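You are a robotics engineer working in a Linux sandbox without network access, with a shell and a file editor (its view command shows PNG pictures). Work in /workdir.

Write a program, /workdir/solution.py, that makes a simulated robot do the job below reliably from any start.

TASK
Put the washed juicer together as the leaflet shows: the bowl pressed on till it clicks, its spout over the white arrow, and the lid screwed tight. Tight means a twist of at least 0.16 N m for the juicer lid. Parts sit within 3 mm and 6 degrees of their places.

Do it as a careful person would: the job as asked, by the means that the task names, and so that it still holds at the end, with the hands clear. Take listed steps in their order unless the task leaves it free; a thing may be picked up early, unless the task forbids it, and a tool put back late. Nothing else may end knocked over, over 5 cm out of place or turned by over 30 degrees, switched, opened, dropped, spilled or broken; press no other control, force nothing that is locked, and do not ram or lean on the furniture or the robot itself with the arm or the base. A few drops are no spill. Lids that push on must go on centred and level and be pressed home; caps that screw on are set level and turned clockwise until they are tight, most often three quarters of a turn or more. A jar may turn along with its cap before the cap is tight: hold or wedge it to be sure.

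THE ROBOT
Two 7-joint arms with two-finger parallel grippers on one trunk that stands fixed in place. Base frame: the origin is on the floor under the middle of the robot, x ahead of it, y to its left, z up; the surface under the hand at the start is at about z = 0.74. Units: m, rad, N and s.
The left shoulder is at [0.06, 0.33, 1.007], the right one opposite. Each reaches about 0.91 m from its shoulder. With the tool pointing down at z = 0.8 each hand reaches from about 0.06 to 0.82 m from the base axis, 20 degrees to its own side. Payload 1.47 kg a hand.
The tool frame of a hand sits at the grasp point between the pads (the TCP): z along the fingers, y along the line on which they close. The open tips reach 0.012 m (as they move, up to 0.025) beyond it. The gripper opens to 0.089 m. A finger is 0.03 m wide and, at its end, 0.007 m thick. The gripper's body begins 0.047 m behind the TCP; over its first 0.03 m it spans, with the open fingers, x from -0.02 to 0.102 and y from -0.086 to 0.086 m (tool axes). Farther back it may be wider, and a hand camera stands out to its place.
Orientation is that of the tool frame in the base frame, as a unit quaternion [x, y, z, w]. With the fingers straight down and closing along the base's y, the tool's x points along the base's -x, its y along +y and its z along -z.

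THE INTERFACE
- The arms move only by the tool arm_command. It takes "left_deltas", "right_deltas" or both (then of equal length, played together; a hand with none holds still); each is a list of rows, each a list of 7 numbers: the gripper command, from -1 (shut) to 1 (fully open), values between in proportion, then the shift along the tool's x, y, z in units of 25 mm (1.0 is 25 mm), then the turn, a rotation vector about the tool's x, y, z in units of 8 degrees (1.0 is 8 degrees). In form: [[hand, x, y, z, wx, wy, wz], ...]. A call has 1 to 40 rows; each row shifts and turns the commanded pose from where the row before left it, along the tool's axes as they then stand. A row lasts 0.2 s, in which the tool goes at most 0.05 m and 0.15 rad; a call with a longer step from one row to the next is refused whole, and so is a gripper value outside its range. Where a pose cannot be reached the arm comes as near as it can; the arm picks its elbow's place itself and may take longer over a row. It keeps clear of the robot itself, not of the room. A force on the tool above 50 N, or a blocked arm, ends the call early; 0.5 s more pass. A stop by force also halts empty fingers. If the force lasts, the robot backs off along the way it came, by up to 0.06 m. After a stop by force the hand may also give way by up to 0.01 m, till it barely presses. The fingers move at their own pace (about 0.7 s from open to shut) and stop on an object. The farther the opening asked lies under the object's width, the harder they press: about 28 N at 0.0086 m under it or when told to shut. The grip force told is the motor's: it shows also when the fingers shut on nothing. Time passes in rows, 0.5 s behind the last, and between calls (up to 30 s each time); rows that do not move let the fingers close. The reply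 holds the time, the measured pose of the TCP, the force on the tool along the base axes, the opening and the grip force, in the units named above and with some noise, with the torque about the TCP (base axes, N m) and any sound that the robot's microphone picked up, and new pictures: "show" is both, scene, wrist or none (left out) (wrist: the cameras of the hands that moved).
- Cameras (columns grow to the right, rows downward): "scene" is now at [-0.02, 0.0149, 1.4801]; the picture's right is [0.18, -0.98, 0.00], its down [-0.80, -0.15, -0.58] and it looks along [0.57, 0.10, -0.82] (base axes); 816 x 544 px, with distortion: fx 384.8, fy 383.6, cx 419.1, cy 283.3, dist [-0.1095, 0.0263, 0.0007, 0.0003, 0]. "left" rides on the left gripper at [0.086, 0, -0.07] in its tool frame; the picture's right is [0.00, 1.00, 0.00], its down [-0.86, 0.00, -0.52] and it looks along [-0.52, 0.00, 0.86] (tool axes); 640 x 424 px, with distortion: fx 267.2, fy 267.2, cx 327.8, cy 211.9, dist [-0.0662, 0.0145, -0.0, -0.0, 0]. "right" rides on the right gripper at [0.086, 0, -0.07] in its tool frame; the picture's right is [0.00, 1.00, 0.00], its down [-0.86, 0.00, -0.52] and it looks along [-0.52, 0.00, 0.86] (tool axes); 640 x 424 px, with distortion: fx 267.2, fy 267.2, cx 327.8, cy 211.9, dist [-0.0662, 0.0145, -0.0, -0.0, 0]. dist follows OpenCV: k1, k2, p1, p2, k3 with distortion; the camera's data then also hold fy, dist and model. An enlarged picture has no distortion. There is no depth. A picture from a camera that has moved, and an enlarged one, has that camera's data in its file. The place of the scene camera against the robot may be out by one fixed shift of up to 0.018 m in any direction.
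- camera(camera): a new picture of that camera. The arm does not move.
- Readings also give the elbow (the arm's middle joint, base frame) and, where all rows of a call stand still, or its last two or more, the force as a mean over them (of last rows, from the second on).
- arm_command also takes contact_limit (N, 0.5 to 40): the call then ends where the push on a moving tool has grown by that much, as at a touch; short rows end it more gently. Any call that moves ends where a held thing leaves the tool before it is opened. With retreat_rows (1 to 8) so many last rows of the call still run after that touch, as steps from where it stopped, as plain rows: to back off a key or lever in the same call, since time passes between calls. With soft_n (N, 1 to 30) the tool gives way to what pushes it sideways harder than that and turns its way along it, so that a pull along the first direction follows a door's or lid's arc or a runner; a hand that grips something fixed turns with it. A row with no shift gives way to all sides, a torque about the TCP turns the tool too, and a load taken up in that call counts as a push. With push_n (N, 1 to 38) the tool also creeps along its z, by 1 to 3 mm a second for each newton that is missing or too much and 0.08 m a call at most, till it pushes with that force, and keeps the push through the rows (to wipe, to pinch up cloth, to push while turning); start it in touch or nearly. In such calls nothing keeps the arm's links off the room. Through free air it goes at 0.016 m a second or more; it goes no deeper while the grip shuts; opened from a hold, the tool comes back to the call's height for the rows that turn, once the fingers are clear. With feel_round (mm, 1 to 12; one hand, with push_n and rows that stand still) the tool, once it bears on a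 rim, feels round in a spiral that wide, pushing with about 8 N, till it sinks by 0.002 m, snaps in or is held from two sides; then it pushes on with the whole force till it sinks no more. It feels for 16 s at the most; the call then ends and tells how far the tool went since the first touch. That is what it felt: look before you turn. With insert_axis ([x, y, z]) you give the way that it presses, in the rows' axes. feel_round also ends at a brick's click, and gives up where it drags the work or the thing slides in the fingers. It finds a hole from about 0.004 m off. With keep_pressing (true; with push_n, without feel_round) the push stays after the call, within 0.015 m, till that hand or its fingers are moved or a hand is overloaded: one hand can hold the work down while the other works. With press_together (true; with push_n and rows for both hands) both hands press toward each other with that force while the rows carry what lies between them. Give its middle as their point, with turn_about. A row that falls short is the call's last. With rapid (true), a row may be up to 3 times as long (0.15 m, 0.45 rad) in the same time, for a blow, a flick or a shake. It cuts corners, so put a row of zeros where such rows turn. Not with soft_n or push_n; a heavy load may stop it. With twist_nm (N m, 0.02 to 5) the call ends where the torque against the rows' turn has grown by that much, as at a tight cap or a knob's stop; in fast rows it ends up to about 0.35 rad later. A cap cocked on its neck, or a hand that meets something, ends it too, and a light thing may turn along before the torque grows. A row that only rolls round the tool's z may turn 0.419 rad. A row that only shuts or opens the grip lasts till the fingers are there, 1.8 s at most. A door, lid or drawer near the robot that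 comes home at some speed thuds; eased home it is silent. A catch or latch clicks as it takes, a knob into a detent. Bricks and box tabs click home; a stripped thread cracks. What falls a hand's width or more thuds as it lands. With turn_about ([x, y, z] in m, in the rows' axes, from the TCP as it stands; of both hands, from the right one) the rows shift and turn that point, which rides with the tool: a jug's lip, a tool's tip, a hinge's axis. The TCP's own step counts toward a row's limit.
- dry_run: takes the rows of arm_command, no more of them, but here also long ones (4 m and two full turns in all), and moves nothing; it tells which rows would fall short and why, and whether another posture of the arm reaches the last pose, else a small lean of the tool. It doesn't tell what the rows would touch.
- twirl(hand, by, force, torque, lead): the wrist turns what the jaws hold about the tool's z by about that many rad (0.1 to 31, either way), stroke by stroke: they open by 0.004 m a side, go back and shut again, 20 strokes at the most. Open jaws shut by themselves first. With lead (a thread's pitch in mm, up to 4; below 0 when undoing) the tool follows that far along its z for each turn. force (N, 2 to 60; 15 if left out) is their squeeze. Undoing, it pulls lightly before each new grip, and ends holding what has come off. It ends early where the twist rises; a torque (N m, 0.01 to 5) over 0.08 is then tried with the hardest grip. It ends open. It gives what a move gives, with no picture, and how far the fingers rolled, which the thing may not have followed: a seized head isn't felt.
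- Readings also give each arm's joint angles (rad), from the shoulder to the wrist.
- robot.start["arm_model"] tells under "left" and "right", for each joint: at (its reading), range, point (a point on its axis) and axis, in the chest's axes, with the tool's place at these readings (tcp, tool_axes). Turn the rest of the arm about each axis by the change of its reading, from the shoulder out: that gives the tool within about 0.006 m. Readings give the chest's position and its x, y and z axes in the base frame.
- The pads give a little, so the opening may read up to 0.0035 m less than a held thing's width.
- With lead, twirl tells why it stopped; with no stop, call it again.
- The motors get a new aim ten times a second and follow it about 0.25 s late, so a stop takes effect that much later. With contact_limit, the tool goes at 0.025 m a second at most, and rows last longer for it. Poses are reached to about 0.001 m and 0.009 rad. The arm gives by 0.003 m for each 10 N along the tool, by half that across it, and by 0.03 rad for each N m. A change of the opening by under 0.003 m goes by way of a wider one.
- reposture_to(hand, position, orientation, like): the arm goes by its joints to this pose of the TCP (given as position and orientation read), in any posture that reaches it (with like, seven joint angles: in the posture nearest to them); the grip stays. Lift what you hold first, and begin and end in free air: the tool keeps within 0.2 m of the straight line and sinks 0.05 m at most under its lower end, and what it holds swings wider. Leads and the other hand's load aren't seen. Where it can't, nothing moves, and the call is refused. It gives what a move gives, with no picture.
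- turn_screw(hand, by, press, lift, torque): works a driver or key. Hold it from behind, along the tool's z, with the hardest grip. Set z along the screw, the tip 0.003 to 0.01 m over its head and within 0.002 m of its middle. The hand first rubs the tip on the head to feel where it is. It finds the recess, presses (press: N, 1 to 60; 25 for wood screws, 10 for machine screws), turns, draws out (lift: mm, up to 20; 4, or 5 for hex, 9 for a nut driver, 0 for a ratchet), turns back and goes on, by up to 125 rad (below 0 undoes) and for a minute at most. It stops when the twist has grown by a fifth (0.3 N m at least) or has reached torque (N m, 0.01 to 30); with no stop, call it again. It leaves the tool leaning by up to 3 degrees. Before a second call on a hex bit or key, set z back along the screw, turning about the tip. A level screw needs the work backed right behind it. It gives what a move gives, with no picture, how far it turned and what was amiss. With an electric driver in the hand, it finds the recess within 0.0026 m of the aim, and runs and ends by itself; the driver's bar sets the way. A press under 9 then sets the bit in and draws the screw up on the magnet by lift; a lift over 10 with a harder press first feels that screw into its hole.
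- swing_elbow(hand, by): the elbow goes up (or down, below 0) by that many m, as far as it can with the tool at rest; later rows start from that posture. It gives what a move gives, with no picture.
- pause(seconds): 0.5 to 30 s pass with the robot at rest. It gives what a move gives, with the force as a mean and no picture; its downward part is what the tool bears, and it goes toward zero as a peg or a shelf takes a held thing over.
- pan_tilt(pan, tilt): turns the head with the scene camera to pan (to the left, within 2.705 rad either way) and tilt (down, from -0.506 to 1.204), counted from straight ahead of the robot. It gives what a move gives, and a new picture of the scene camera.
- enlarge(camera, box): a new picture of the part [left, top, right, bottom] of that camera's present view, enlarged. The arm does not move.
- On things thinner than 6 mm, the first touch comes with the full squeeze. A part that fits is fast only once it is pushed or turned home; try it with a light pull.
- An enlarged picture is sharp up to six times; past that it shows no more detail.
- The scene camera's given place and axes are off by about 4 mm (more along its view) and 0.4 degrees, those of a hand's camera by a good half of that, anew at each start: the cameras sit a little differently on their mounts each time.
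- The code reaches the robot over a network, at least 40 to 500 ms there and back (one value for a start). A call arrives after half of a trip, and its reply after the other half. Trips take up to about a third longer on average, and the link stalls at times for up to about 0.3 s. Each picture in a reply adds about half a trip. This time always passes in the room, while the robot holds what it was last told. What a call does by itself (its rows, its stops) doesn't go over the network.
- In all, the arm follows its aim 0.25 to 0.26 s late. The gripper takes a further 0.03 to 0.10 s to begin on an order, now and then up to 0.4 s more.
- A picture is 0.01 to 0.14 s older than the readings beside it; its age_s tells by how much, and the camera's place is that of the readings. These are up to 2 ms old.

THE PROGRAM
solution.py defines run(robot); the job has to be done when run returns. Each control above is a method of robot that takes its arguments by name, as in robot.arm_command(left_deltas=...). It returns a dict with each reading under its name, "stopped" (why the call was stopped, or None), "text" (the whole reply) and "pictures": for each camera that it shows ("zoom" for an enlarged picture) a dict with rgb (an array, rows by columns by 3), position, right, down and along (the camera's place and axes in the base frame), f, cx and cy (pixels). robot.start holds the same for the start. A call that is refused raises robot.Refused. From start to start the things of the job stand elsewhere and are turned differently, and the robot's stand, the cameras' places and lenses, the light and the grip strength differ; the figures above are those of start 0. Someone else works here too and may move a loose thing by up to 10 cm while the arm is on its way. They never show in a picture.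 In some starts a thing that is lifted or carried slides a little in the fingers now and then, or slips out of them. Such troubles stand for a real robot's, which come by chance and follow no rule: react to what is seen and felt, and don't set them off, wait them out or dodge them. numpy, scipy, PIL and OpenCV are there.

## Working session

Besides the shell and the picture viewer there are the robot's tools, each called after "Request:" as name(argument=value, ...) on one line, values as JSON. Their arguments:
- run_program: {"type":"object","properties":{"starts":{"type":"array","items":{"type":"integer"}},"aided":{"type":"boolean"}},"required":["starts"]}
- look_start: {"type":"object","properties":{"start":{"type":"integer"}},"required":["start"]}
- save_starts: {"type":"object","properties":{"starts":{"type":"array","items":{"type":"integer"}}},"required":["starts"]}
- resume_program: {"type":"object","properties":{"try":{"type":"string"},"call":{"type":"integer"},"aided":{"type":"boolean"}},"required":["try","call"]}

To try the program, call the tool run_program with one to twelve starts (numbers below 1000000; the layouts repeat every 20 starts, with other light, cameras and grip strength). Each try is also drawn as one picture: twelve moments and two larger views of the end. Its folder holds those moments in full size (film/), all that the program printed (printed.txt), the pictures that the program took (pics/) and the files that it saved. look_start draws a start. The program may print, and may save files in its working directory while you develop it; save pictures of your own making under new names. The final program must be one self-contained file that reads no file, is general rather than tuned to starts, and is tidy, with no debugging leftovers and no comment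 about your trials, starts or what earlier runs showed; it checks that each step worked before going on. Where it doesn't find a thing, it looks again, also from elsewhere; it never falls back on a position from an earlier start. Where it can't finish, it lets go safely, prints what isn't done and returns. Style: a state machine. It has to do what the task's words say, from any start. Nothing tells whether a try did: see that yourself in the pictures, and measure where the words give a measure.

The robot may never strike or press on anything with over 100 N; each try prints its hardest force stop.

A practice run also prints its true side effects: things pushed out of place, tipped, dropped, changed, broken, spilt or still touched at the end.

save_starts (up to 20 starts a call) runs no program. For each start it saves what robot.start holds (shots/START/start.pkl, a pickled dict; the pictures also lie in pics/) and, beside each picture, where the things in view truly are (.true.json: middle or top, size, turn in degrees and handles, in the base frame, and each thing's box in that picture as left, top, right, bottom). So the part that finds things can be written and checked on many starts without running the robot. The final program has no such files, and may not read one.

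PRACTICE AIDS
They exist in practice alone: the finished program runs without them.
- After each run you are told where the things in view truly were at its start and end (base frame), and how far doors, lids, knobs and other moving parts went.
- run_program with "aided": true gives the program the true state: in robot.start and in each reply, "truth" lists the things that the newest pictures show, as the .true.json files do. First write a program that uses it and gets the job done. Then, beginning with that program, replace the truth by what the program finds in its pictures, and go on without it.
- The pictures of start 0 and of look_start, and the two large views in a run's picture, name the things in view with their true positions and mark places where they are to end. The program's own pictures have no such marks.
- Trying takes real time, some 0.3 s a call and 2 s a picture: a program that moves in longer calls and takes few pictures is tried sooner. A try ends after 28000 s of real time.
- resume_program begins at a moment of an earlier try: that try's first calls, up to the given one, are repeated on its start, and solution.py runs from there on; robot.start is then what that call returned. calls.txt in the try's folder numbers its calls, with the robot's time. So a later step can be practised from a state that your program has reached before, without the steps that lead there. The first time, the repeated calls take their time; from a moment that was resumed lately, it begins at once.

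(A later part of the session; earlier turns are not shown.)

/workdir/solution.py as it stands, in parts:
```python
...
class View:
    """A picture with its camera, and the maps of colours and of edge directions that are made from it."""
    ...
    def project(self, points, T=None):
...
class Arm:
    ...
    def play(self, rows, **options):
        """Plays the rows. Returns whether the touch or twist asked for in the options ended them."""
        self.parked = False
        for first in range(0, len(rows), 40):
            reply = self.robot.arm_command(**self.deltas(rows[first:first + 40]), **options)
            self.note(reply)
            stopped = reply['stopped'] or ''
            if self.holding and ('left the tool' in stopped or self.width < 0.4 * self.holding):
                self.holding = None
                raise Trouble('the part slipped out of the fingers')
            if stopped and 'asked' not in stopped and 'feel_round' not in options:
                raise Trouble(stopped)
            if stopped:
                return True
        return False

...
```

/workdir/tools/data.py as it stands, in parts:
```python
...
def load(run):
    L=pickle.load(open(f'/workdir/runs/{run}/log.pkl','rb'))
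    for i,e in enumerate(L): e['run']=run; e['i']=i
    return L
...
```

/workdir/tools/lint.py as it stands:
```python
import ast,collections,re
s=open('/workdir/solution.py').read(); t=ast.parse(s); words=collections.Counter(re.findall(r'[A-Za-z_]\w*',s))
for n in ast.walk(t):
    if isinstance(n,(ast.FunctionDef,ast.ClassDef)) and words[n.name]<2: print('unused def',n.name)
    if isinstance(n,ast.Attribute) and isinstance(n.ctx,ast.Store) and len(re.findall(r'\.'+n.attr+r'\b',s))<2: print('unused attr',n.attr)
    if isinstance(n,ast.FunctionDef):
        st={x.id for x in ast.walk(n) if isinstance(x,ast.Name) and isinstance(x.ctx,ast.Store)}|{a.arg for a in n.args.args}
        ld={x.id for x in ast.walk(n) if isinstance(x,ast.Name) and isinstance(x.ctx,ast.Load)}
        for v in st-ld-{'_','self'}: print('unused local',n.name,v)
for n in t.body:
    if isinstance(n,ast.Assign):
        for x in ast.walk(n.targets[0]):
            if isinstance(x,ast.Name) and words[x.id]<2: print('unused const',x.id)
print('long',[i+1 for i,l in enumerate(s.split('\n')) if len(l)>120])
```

Request:
run_program(starts=[217,218,219,220,221,222,223,224])

```text
start 217: the program ran to its end; ended at 368 s after 181 calls; force stops 0; side effects: none; picture: runs/090_start217/film.png
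truly, at the start (base frame, m): juicer sieve middle [0.706, -0.281, 0.771], turned 2.0 degrees; juicer auger middle [0.546, -0.207, 0.773], turned 80.0 degrees; juicer pusher middle [0.548, -0.028, 0.773], turned 23.0 degrees; juicer bowl middle [0.697, 0.147, 0.772], turned -120.0 degrees; juicer lid middle [0.499, 0.136, 0.782], turned -99.0 degrees; blue bottle hood middle [0.565, 0.315, 0.762], turned 90.0 degrees
truly, at the end (base frame, m): juicer sieve middle [0.67, -0.076, 0.87], turned -14.0 degrees; juicer pusher middle [0.671, -0.075, 0.947], turned 68.0 degrees; juicer bowl middle [0.649, -0.086, 0.857], turned -90.0 degrees; juicer lid middle [0.67, -0.075, 0.922], turned -106.0 degrees; yellow bottle collar middle [0.555, 0.405, 0.751], turned 90.0 degrees; blue baby bottle middle [0.565, 0.925, 0.8], turned -130.0 degrees
The juicer is put together.

start 218: the program ran to its end; ended at 317 s after 173 calls; force stops 0; side effects: none; picture: runs/090_start218/film.png
truly, at the start (base frame, m): juicer sieve middle [0.696, -0.199, 0.771], turned -97.0 degrees; juicer auger middle [0.539, -0.206, 0.773], turned -146.0 degrees; juicer pusher middle [0.443, -0.148, 0.773], turned -138.0 degrees; juicer bowl middle [0.539, 0.215, 0.772], turned -47.0 degrees; juicer lid middle [0.407, -0.009, 0.782], turned -37.0 degrees; juicer motor middle [0.57, -0.025, 0.802], turned -90.0 degrees
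truly, at the end (base frame, m): juicer sieve middle [0.57, -0.025, 0.87], turned -84.0 degrees; juicer pusher middle [0.569, -0.024, 0.947], turned -115.0 degrees; juicer bowl middle [0.549, -0.036, 0.857], turned -91.0 degrees; juicer lid middle [0.57, -0.025, 0.922], turned 92.0 degrees; yellow bottle collar middle [0.455, 0.455, 0.751], turned 90.0 degrees; mineral cartridge middle [0.605, -0.675, 0.785], turned 90.0 degrees; baby bottle caddy middle [0.595, 0.675, 0.76], turned -90.0 degrees; filter seal middle [0.53, -0.815, 0.76], turned 90.0 degrees; blue bottle collar middle [0.545, 0.455, 0.751], turned 90.0 degrees; blue bottle hood middle [0.465, 0.365, 0.762], turned 90.0 degrees; sediment cartridge middle [0.655, -0.605, 0.785], turned 90.0 degrees; pink bottle hood middle [0.555, 0.365, 0.762], turned 90.0 degrees; filter seal middle [0.53, -0.89, 0.76], turned 90.0 degrees; pink bottle collar middle [0.635, 0.455, 0.751], turned 90.0 degrees; blue baby bottle middle [0.465, 0.975, 0.8], turned -130.0 degrees; seal board middle [0.53, -0.89, 0.749], turned -90.0 degrees
The juicer is put together.

start 219: the program ran to its end; ended at 313 s after 182 calls; force stops 0; side effects: none; picture: runs/090_start219/film.png
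truly, at the start (base frame, m): juicer sieve middle [0.636, -0.216, 0.771], turned -172.0 degrees; juicer auger middle [0.448, -0.269, 0.773], turned -134.0 degrees; juicer pusher middle [0.535, -0.283, 0.773], turned 82.0 degrees; juicer bowl middle [0.62, 0.109, 0.772], turned 174.0 degrees; juicer lid middle [0.429, 0.203, 0.782], turned 18.0 degrees; juicer motor middle [0.57, -0.075, 0.802], turned -90.0 degrees; blue bottle hood middle [0.465, 0.315, 0.762], turned 90.0 degrees
truly, at the end (base frame, m): juicer sieve middle [0.571, -0.075, 0.87], turned -155.0 degrees; juicer auger middle [0.57, -0.075, 0.877], turned -141.0 degrees; juicer pusher middle [0.569, -0.074, 0.947], turned 111.0 degrees; juicer bowl middle [0.549, -0.086, 0.857], turned -90.0 degrees; juicer lid middle [0.57, -0.075, 0.922], turned -9.0 degrees; mineral cartridge middle [0.605, -0.725, 0.785], turned 90.0 degrees; baby bottle caddy middle [0.595, 0.625, 0.76], turned -90.0 degrees; yellow bottle collar middle [0.455, 0.405, 0.751], turned 90.0 degrees; sediment cartridge middle [0.655, -0.655, 0.785], turned 90.0 degrees; blue baby bottle middle [0.465, 0.925, 0.8], turned -130.0 degrees; blue bottle collar middle [0.545, 0.405, 0.751], turned 90.0 degrees; filter seal middle [0.53, -0.865, 0.76], turned 90.0 degrees; blue bottle hood middle [0.465, 0.315, 0.762], turned 90.0 degrees; pink baby bottle middle [0.55, 0.925, 0.8], turned 90.0 degrees
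The juicer is put together.

start 220: the program ran to its end; ended at 322 s after 175 calls; force stops 0; side effects: none; picture: runs/090_start220/film.png
truly, at the start (base frame, m): juicer sieve middle [0.64, -0.172, 0.771], turned 91.0 degrees; juicer auger middle [0.716, -0.052, 0.773], turned -37.0 degrees; juicer pusher middle [0.43, -0.172, 0.773], turned 73.0 degrees; juicer bowl middle [0.569, 0.222, 0.772], turned 49.0 degrees; juicer lid middle [0.406, 0.022, 0.782], turned 59.0 degrees; juicer motor middle [0.57, -0.025, 0.802], turned -90.0 degrees; blue bottle hood middle [0.465, 0.365, 0.762], turned 90.0 degrees; pink bottle hood middle [0.555, 0.365, 0.762], turned 90.0 degrees
truly, at the end (base frame, m): juicer sieve middle [0.57, -0.025, 0.87], turned 106.0 degrees; juicer pusher middle [0.571, -0.024, 0.947], turned 74.0 degrees; juicer bowl middle [0.549, -0.036, 0.857], turned -90.0 degrees; juicer lid middle [0.57, -0.025, 0.922], turned 108.0 degrees; yellow bottle collar middle [0.455, 0.455, 0.751], turned 90.0 degrees; mineral cartridge middle [0.605, -0.675, 0.785], turned 90.0 degrees; baby bottle caddy middle [0.595, 0.675, 0.76], turned -90.0 degrees; filter seal middle [0.53, -0.815, 0.76], turned 90.0 degrees; blue bottle collar middle [0.545, 0.455, 0.751], turned 90.0 degrees; blue bottle hood middle [0.465, 0.365, 0.762], turned 90.0 degrees; sediment cartridge middle [0.655, -0.605, 0.785], turned 90.0 degrees; pink bottle hood middle [0.555, 0.365, 0.762], turned 90.0 degrees; filter seal middle [0.53, -0.89, 0.76], turned 90.0 degrees; pink bottle collar middle [0.635, 0.455, 0.751], turned 90.0 degrees; blue baby bottle middle [0.465, 0.975, 0.8], turned -130.0 degrees; seal board middle [0.53, -0.89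, 0.749], turned -90.0 degrees
The juicer is put together.

start 221: the program ran to its end; ended at 318 s after 174 calls; force stops 0; side effects: none; picture: runs/090_start221/film.png
truly, at the start (base frame, m): juicer sieve middle [0.784, -0.091, 0.771], turned 125.0 degrees; juicer auger middle [0.531, -0.04, 0.773], turned 116.0 degrees; juicer pusher middle [0.496, 0.078, 0.773], turned -125.0 degrees; juicer bowl middle [0.732, 0.301, 0.772], turned -86.0 degrees; juicer lid middle [0.551, 0.251, 0.782], turned 72.0 degrees; blue bottle hood middle [0.565, 0.465, 0.762], turned 90.0 degrees
truly, at the end (base frame, m): juicer sieve middle [0.67, 0.074, 0.87], turned 143.0 degrees; juicer pusher middle [0.669, 0.076, 0.947], turned -109.0 degrees; juicer bowl middle [0.649, 0.064, 0.857], turned -90.0 degrees; juicer lid middle [0.67, 0.075, 0.922], turned 61.0 degrees; yellow bottle collar middle [0.555, 0.555, 0.751], turned 90.0 degrees; blue bottle hood middle [0.565, 0.465, 0.762], turned 90.0 degrees; filter seal middle [0.63, -0.715, 0.76], turned 90.0 degrees; blue bottle collar middle [0.645, 0.555, 0.751], turned 90.0 degrees; filter seal middle [0.63, -0.79, 0.76], turned 90.0 degrees; mineral cartridge middle [0.705, -0.575, 0.785], turned 90.0 degrees; pink bottle hood middle [0.655, 0.465, 0.762], turned 90.0 degrees; seal board middle [0.63, -0.79, 0.749], turned -90.0 degrees
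The juicer is put together.

start 222: the program ran to its end; ended at 328 s after 174 calls; force stops 0; side effects: none; picture: runs/090_start222/film.png
truly, at the start (base frame, m): juicer sieve middle [0.695, -0.195, 0.771], turned 19.0 degrees; juicer auger middle [0.524, -0.239, 0.773], turned 32.0 degrees; juicer pusher middle [0.436, -0.135, 0.773], turned -161.0 degrees; juicer bowl middle [0.622, 0.225, 0.772], turned 166.0 degrees; juicer lid middle [0.414, 0.059, 0.782], turned 72.0 degrees; juicer motor middle [0.57, -0.025, 0.802], turned -90.0 degrees; blue bottle hood middle [0.465, 0.365, 0.762], turned 90.0 degrees
truly, at the end (base frame, m): juicer sieve middle [0.57, -0.024, 0.87], turned 35.0 degrees; juicer pusher middle [0.57, -0.025, 0.947], turned -132.0 degrees; juicer bowl middle [0.549, -0.036, 0.857], turned -90.0 degrees; juicer lid middle [0.57, -0.025, 0.922], turned 33.0 degrees; yellow bottle collar middle [0.455, 0.455, 0.751], turned 90.0 degrees; mineral cartridge middle [0.605, -0.675, 0.785], turned 90.0 degrees; baby bottle caddy middle [0.595, 0.675, 0.76], turned -90.0 degrees; filter seal middle [0.53, -0.815, 0.76], turned 90.0 degrees; blue bottle collar middle [0.545, 0.455, 0.751], turned 90.0 degrees; blue bottle hood middle [0.465, 0.365, 0.762], turned 90.0 degrees; sediment cartridge middle [0.655, -0.605, 0.785], turned 90.0 degrees; pink bottle hood middle [0.555, 0.365, 0.762], turned 90.0 degrees; filter seal middle [0.53, -0.89, 0.76], turned 90.0 degrees; pink bottle collar middle [0.635, 0.455, 0.751], turned 90.0 degrees; blue baby bottle middle [0.465, 0.975, 0.8], turned -130.0 degrees; seal board middle [0.53, -0.89, 0.749], turned -90.0 degrees
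The juicer is put together.

start 223: the program ran to its end; ended at 424 s after 237 calls; force stops 0; side effects: none; picture: runs/090_start223/film.png
truly, at the start (base frame, m): juicer sieve middle [0.411, 0.052, 0.771], turned -40.0 degrees; juicer auger middle [0.594, -0.04, 0.773], turned -14.0 degrees; juicer pusher middle [0.482, -0.071, 0.773], turned -97.0 degrees; juicer bowl middle [0.63, 0.342, 0.772], turned -73.0 degrees; juicer lid middle [0.457, 0.344, 0.782], turned 169.0 degrees; blue bottle hood middle [0.465, 0.465, 0.762], turned 90.0 degrees; pink bottle hood middle [0.555, 0.465, 0.762], turned 90.0 degrees; juicer motor middle [0.57, 0.075, 0.802], turned -90.0 degrees; yellow bottle hood middle [0.645, 0.465, 0.762], turned 90.0 degrees; yellow bottle collar middle [0.455, 0.555, 0.751], turned 90.0 degrees; blue bottle collar middle [0.545, 0.555, 0.751], turned 90.0 degrees; pink bottle collar middle [0.635, 0.555, 0.751], turned 90.0 degrees
truly, at the end (base frame, m): juicer sieve middle [0.57, 0.075, 0.87], turned -32.0 degrees; juicer pusher middle [0.569, 0.075, 0.947], turned 113.0 degrees; juicer bowl middle [0.549, 0.064, 0.857], turned -89.0 degrees; juicer lid middle [0.57, 0.075, 0.922], turned 140.0 degrees; yellow bottle collar middle [0.455, 0.555, 0.751], turned 90.0 degrees; blue bottle hood middle [0.465, 0.465, 0.762], turned 90.0 degrees; filter seal middle [0.53, -0.715, 0.76], turned 90.0 degrees; blue bottle collar middle [0.545, 0.555, 0.751], turned 90.0 degrees; mineral cartridge middle [0.605, -0.575, 0.785], turned 90.0 degrees; pink bottle hood middle [0.555, 0.465, 0.762], turned 90.0 degrees; filter seal middle [0.53, -0.79, 0.76], turned 90.0 degrees; seal board middle [0.53, -0.79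, 0.749], turned -90.0 degrees; sediment cartridge middle [0.655, -0.505, 0.785], turned 90.0 degrees; baby bottle caddy middle [0.595, 0.775, 0.76], turned -90.0 degrees; pink bottle collar middle [0.635, 0.555, 0.751], turned 90.0 degrees; filter seal middle [0.53, -0.865, 0.76], turned 90.0 degrees
carry: the part slipped out of the fingers
carry: the part slipped out of the fingers
The juicer is put together.

start 224: the program ran to its end; ended at 317 s after 184 calls; force stops 0; side effects: none; picture: runs/090_start224/film.png
truly, at the start (base frame, m): juicer sieve middle [0.667, -0.181, 0.771], turned 41.0 degrees; juicer auger middle [0.412, -0.044, 0.773], turned -130.0 degrees; juicer pusher middle [0.413, -0.133, 0.773], turned 89.0 degrees; juicer bowl middle [0.674, 0.175, 0.772], turned -98.0 degrees; juicer lid middle [0.479, 0.134, 0.782], turned -116.0 degrees; juicer motor middle [0.57, -0.025, 0.802], turned -90.0 degrees; blue bottle hood middle [0.465, 0.365, 0.762], turned 90.0 degrees; pink bottle hood middle [0.555, 0.365, 0.762], turned 90.0 degrees; yellow bottle hood middle [0.645, 0.365, 0.762], turned 90.0 degrees; yellow bottle collar middle [0.455, 0.455, 0.751], turned 90.0 degrees; blue bottle collar middle [0.545, 0.455, 0.751], turned 90.0 degrees
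truly, at the end (base frame, m): juicer sieve middle [0.571, -0.025, 0.87], turned 56.0 degrees; juicer pusher middle [0.571, -0.025, 0.947], turned 119.0 degrees; juicer bowl middle [0.549, -0.036, 0.857], turned -89.0 degrees; juicer lid middle [0.57, -0.025, 0.922], turned -108.0 degrees; yellow bottle collar middle [0.455, 0.455, 0.751], turned 90.0 degrees; mineral cartridge middle [0.605, -0.675, 0.785], turned 90.0 degrees; baby bottle caddy middle [0.595, 0.675, 0.76], turned -90.0 degrees; filter seal middle [0.53, -0.815, 0.76], turned 90.0 degrees; blue bottle collar middle [0.545, 0.455, 0.751], turned 90.0 degrees; sediment cartridge middle [0.655, -0.605, 0.785], turned 90.0 degrees; blue bottle hood middle [0.465, 0.365, 0.762], turned 90.0 degrees; pink bottle hood middle [0.555, 0.365, 0.762], turned 90.0 degrees; filter seal middle [0.53, -0.89, 0.76], turned 90.0 degrees; pink bottle collar middle [0.635, 0.455, 0.751], turned 90.0 degrees; blue baby bottle middle [0.465, 0.975, 0.8], turned -130.0 degrees; seal board middle [0.53, -0.89, 0.749], turned -90.0 degrees
The juicer is put together.
```

```bash
cd /workdir; python3 - <<'EOF'
import glob,cv2,json,numpy as np,re
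import solution as S
def view(p):
    j=json.load(open(p[:-4]+'.json')); j['rgb']=cv2.imread(p)[...,::-1].copy(); return S.View(j)
MOT={217:(0.67,-0.075),218:(0.57,-0.025),219:(0.57,-0.075),220:(0.57,-0.025),221:(0.67,0.075),222:(0.57,-0.025),223:(0.57,0.075),224:(0.57,-0.025)}
top=[];bot=[]
for d in sorted(glob.glob('runs/090_*')):
    n=int(d[-3:]); c=[l.split() for l in open(d+'/calls.txt') if l[0].isdigit()]
    best=(0,0); run=0
    for l in c:
        if l[3]=='arm_command': run+=1
        else:
            if l[3]=='camera' and run>best[0]: best=(run,int(l[0]))
            run=0
    z=[p for p in sorted(glob.glob(d+'/pics/*_zoom.png')) if int(p.split('/')[-1][:3])<best[1]][-1]
    v=view(z); u=v.project(np.array([[*MOT[n],0.85]]))[0].astype(int); im=cv2.imread(z); r=int(abs(v.project(np.array([[MOT[n][0],MOT[n][1]+0.1,0.85]]))[0][0]-u[0]))
    im=cv2.copyMakeBorder(im,r,r,r,r,cv2.BORDER_CONSTANT); t=cv2.resize(im[u[1]:u[1]+2*r,u[0]:u[0]+2*r],(200,200)); cv2.putText(t,str(n),(3,16),0,0.55,(0,255,255),2); top.append(t)
    f=cv2.imread(sorted(glob.glob(d+'/film/*.png'))[-1]); h,w=f.shape[:2]; bot.append(cv2.resize(f[int(.15*h):int(.15*h)+int(.36*w),int(.32*w):int(.68*w)],(200,200)))
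cv2.imwrite('/tmp/m090.png',np.vstack([np.hstack(top),np.hstack(bot)]))
rows=[]
for d in ['runs/066_start211','runs/066_start214','runs/066_start212','runs/090_start223']:
    zs=[p for p in sorted(glob.glob(d+'/pics/*_zoom.png'))]; zs=zs[2:]
    print(d,[p.split('/')[-1][:3] for p in zs])
    ims=[]
    for p in zs[:7]:
        im=cv2.imread(p); h,w=im.shape[:2]; t=cv2.resize(im[:,int(.12*w):int(.9*w)],(260,170)); cv2.putText(t,d[-3:]+' '+p.split('/')[-1][:3],(3,14),0,0.45,(0,0,255),1); ims.append(t)
    rows.append(np.hstack(ims+[np.zeros_like(ims[0])]*(7-len(ims))))
cv2.imwrite('/tmp/mev.png',np.vstack(rows))
EOF
rm -rf __pycache__; grep -i -h "force" runs/066_*/printed.txt runs/090_*/printed.txt | sort | uniq -c | head
```

```text
runs/066_start211 ['030', '045', '079', '101', '129', '159', '211']
runs/066_start214 ['030', '064', '079', '108', '139', '193']
runs/066_start212 ['030', '066', '096', '127', '186', '206']
runs/090_start223 ['033', '069', '092', '120', '151', '204', '224', '246']
```

View /tmp/m090.png

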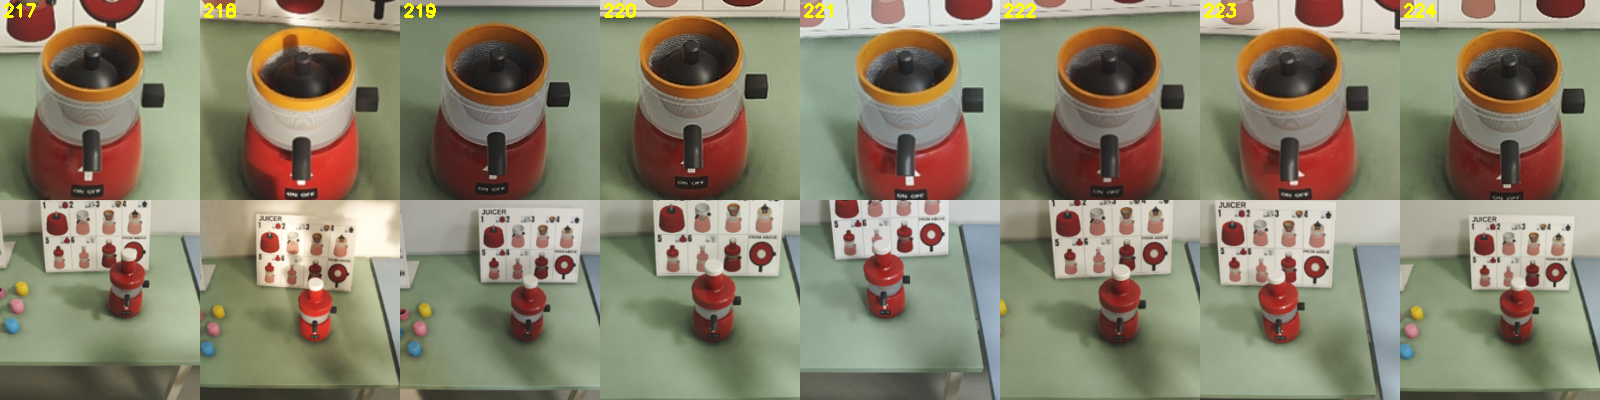

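View /tmp/mev.png

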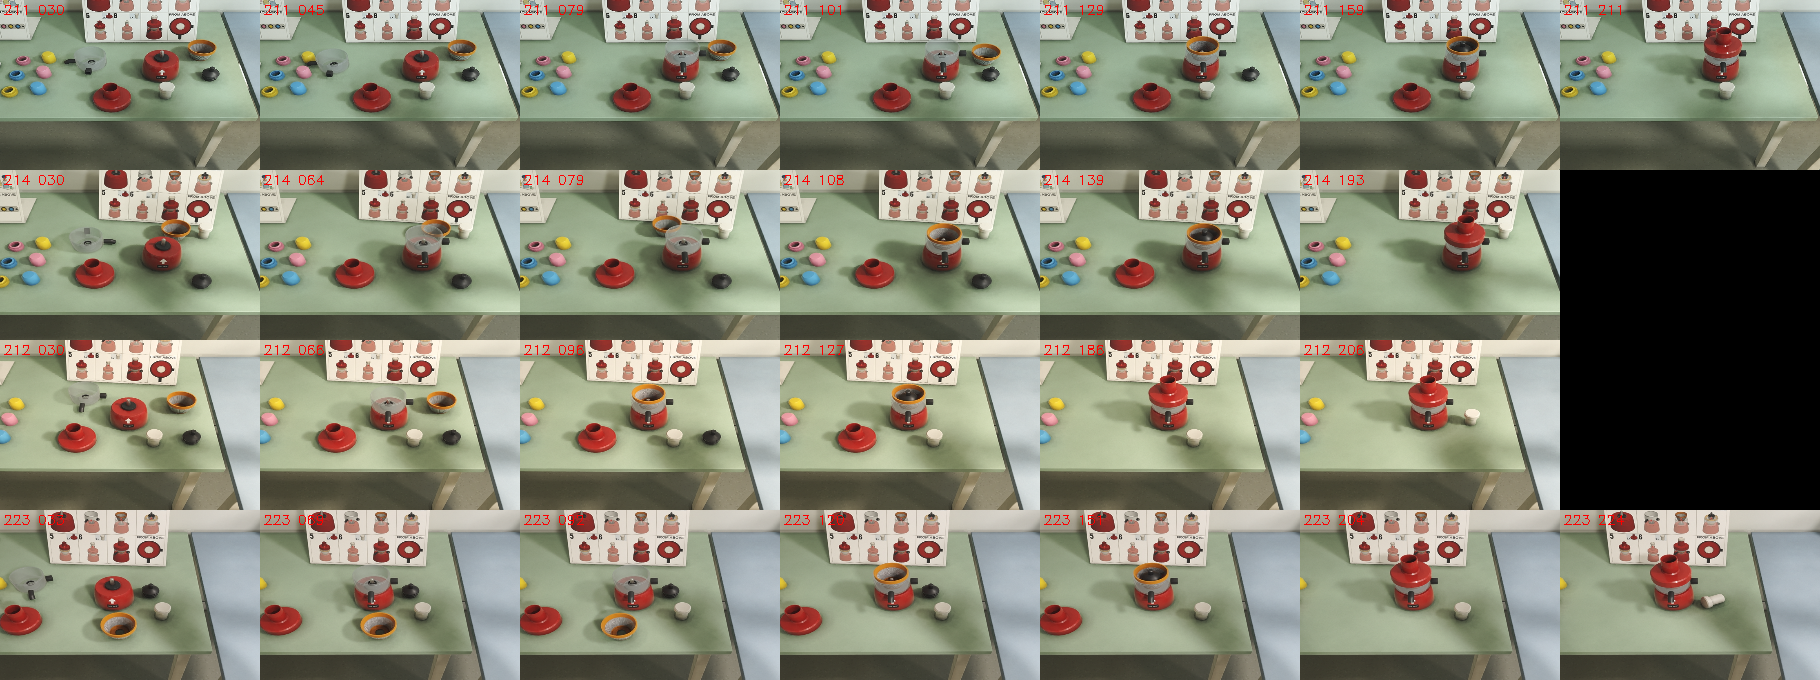

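```bash
cd /workdir; md5sum solution.py runs/090_start224/solution.py dev/good_066.py; python3 tools/lint.py; grep -c slipped runs/066_*/printed.txt runs/090_*/printed.txt | grep -v ':0'
```

```text
b8a3ad45620139d9ce2c9a4a7d64b263  solution.py
b8a3ad45620139d9ce2c9a4a7d64b263  runs/090_start224/solution.py
b8a3ad45620139d9ce2c9a4a7d64b263  dev/good_066.py
long []
runs/066_start208/printed.txt:2
runs/066_start211/printed.txt:1
runs/066_start212/printed.txt:1
runs/090_start223/printed.txt:2
```

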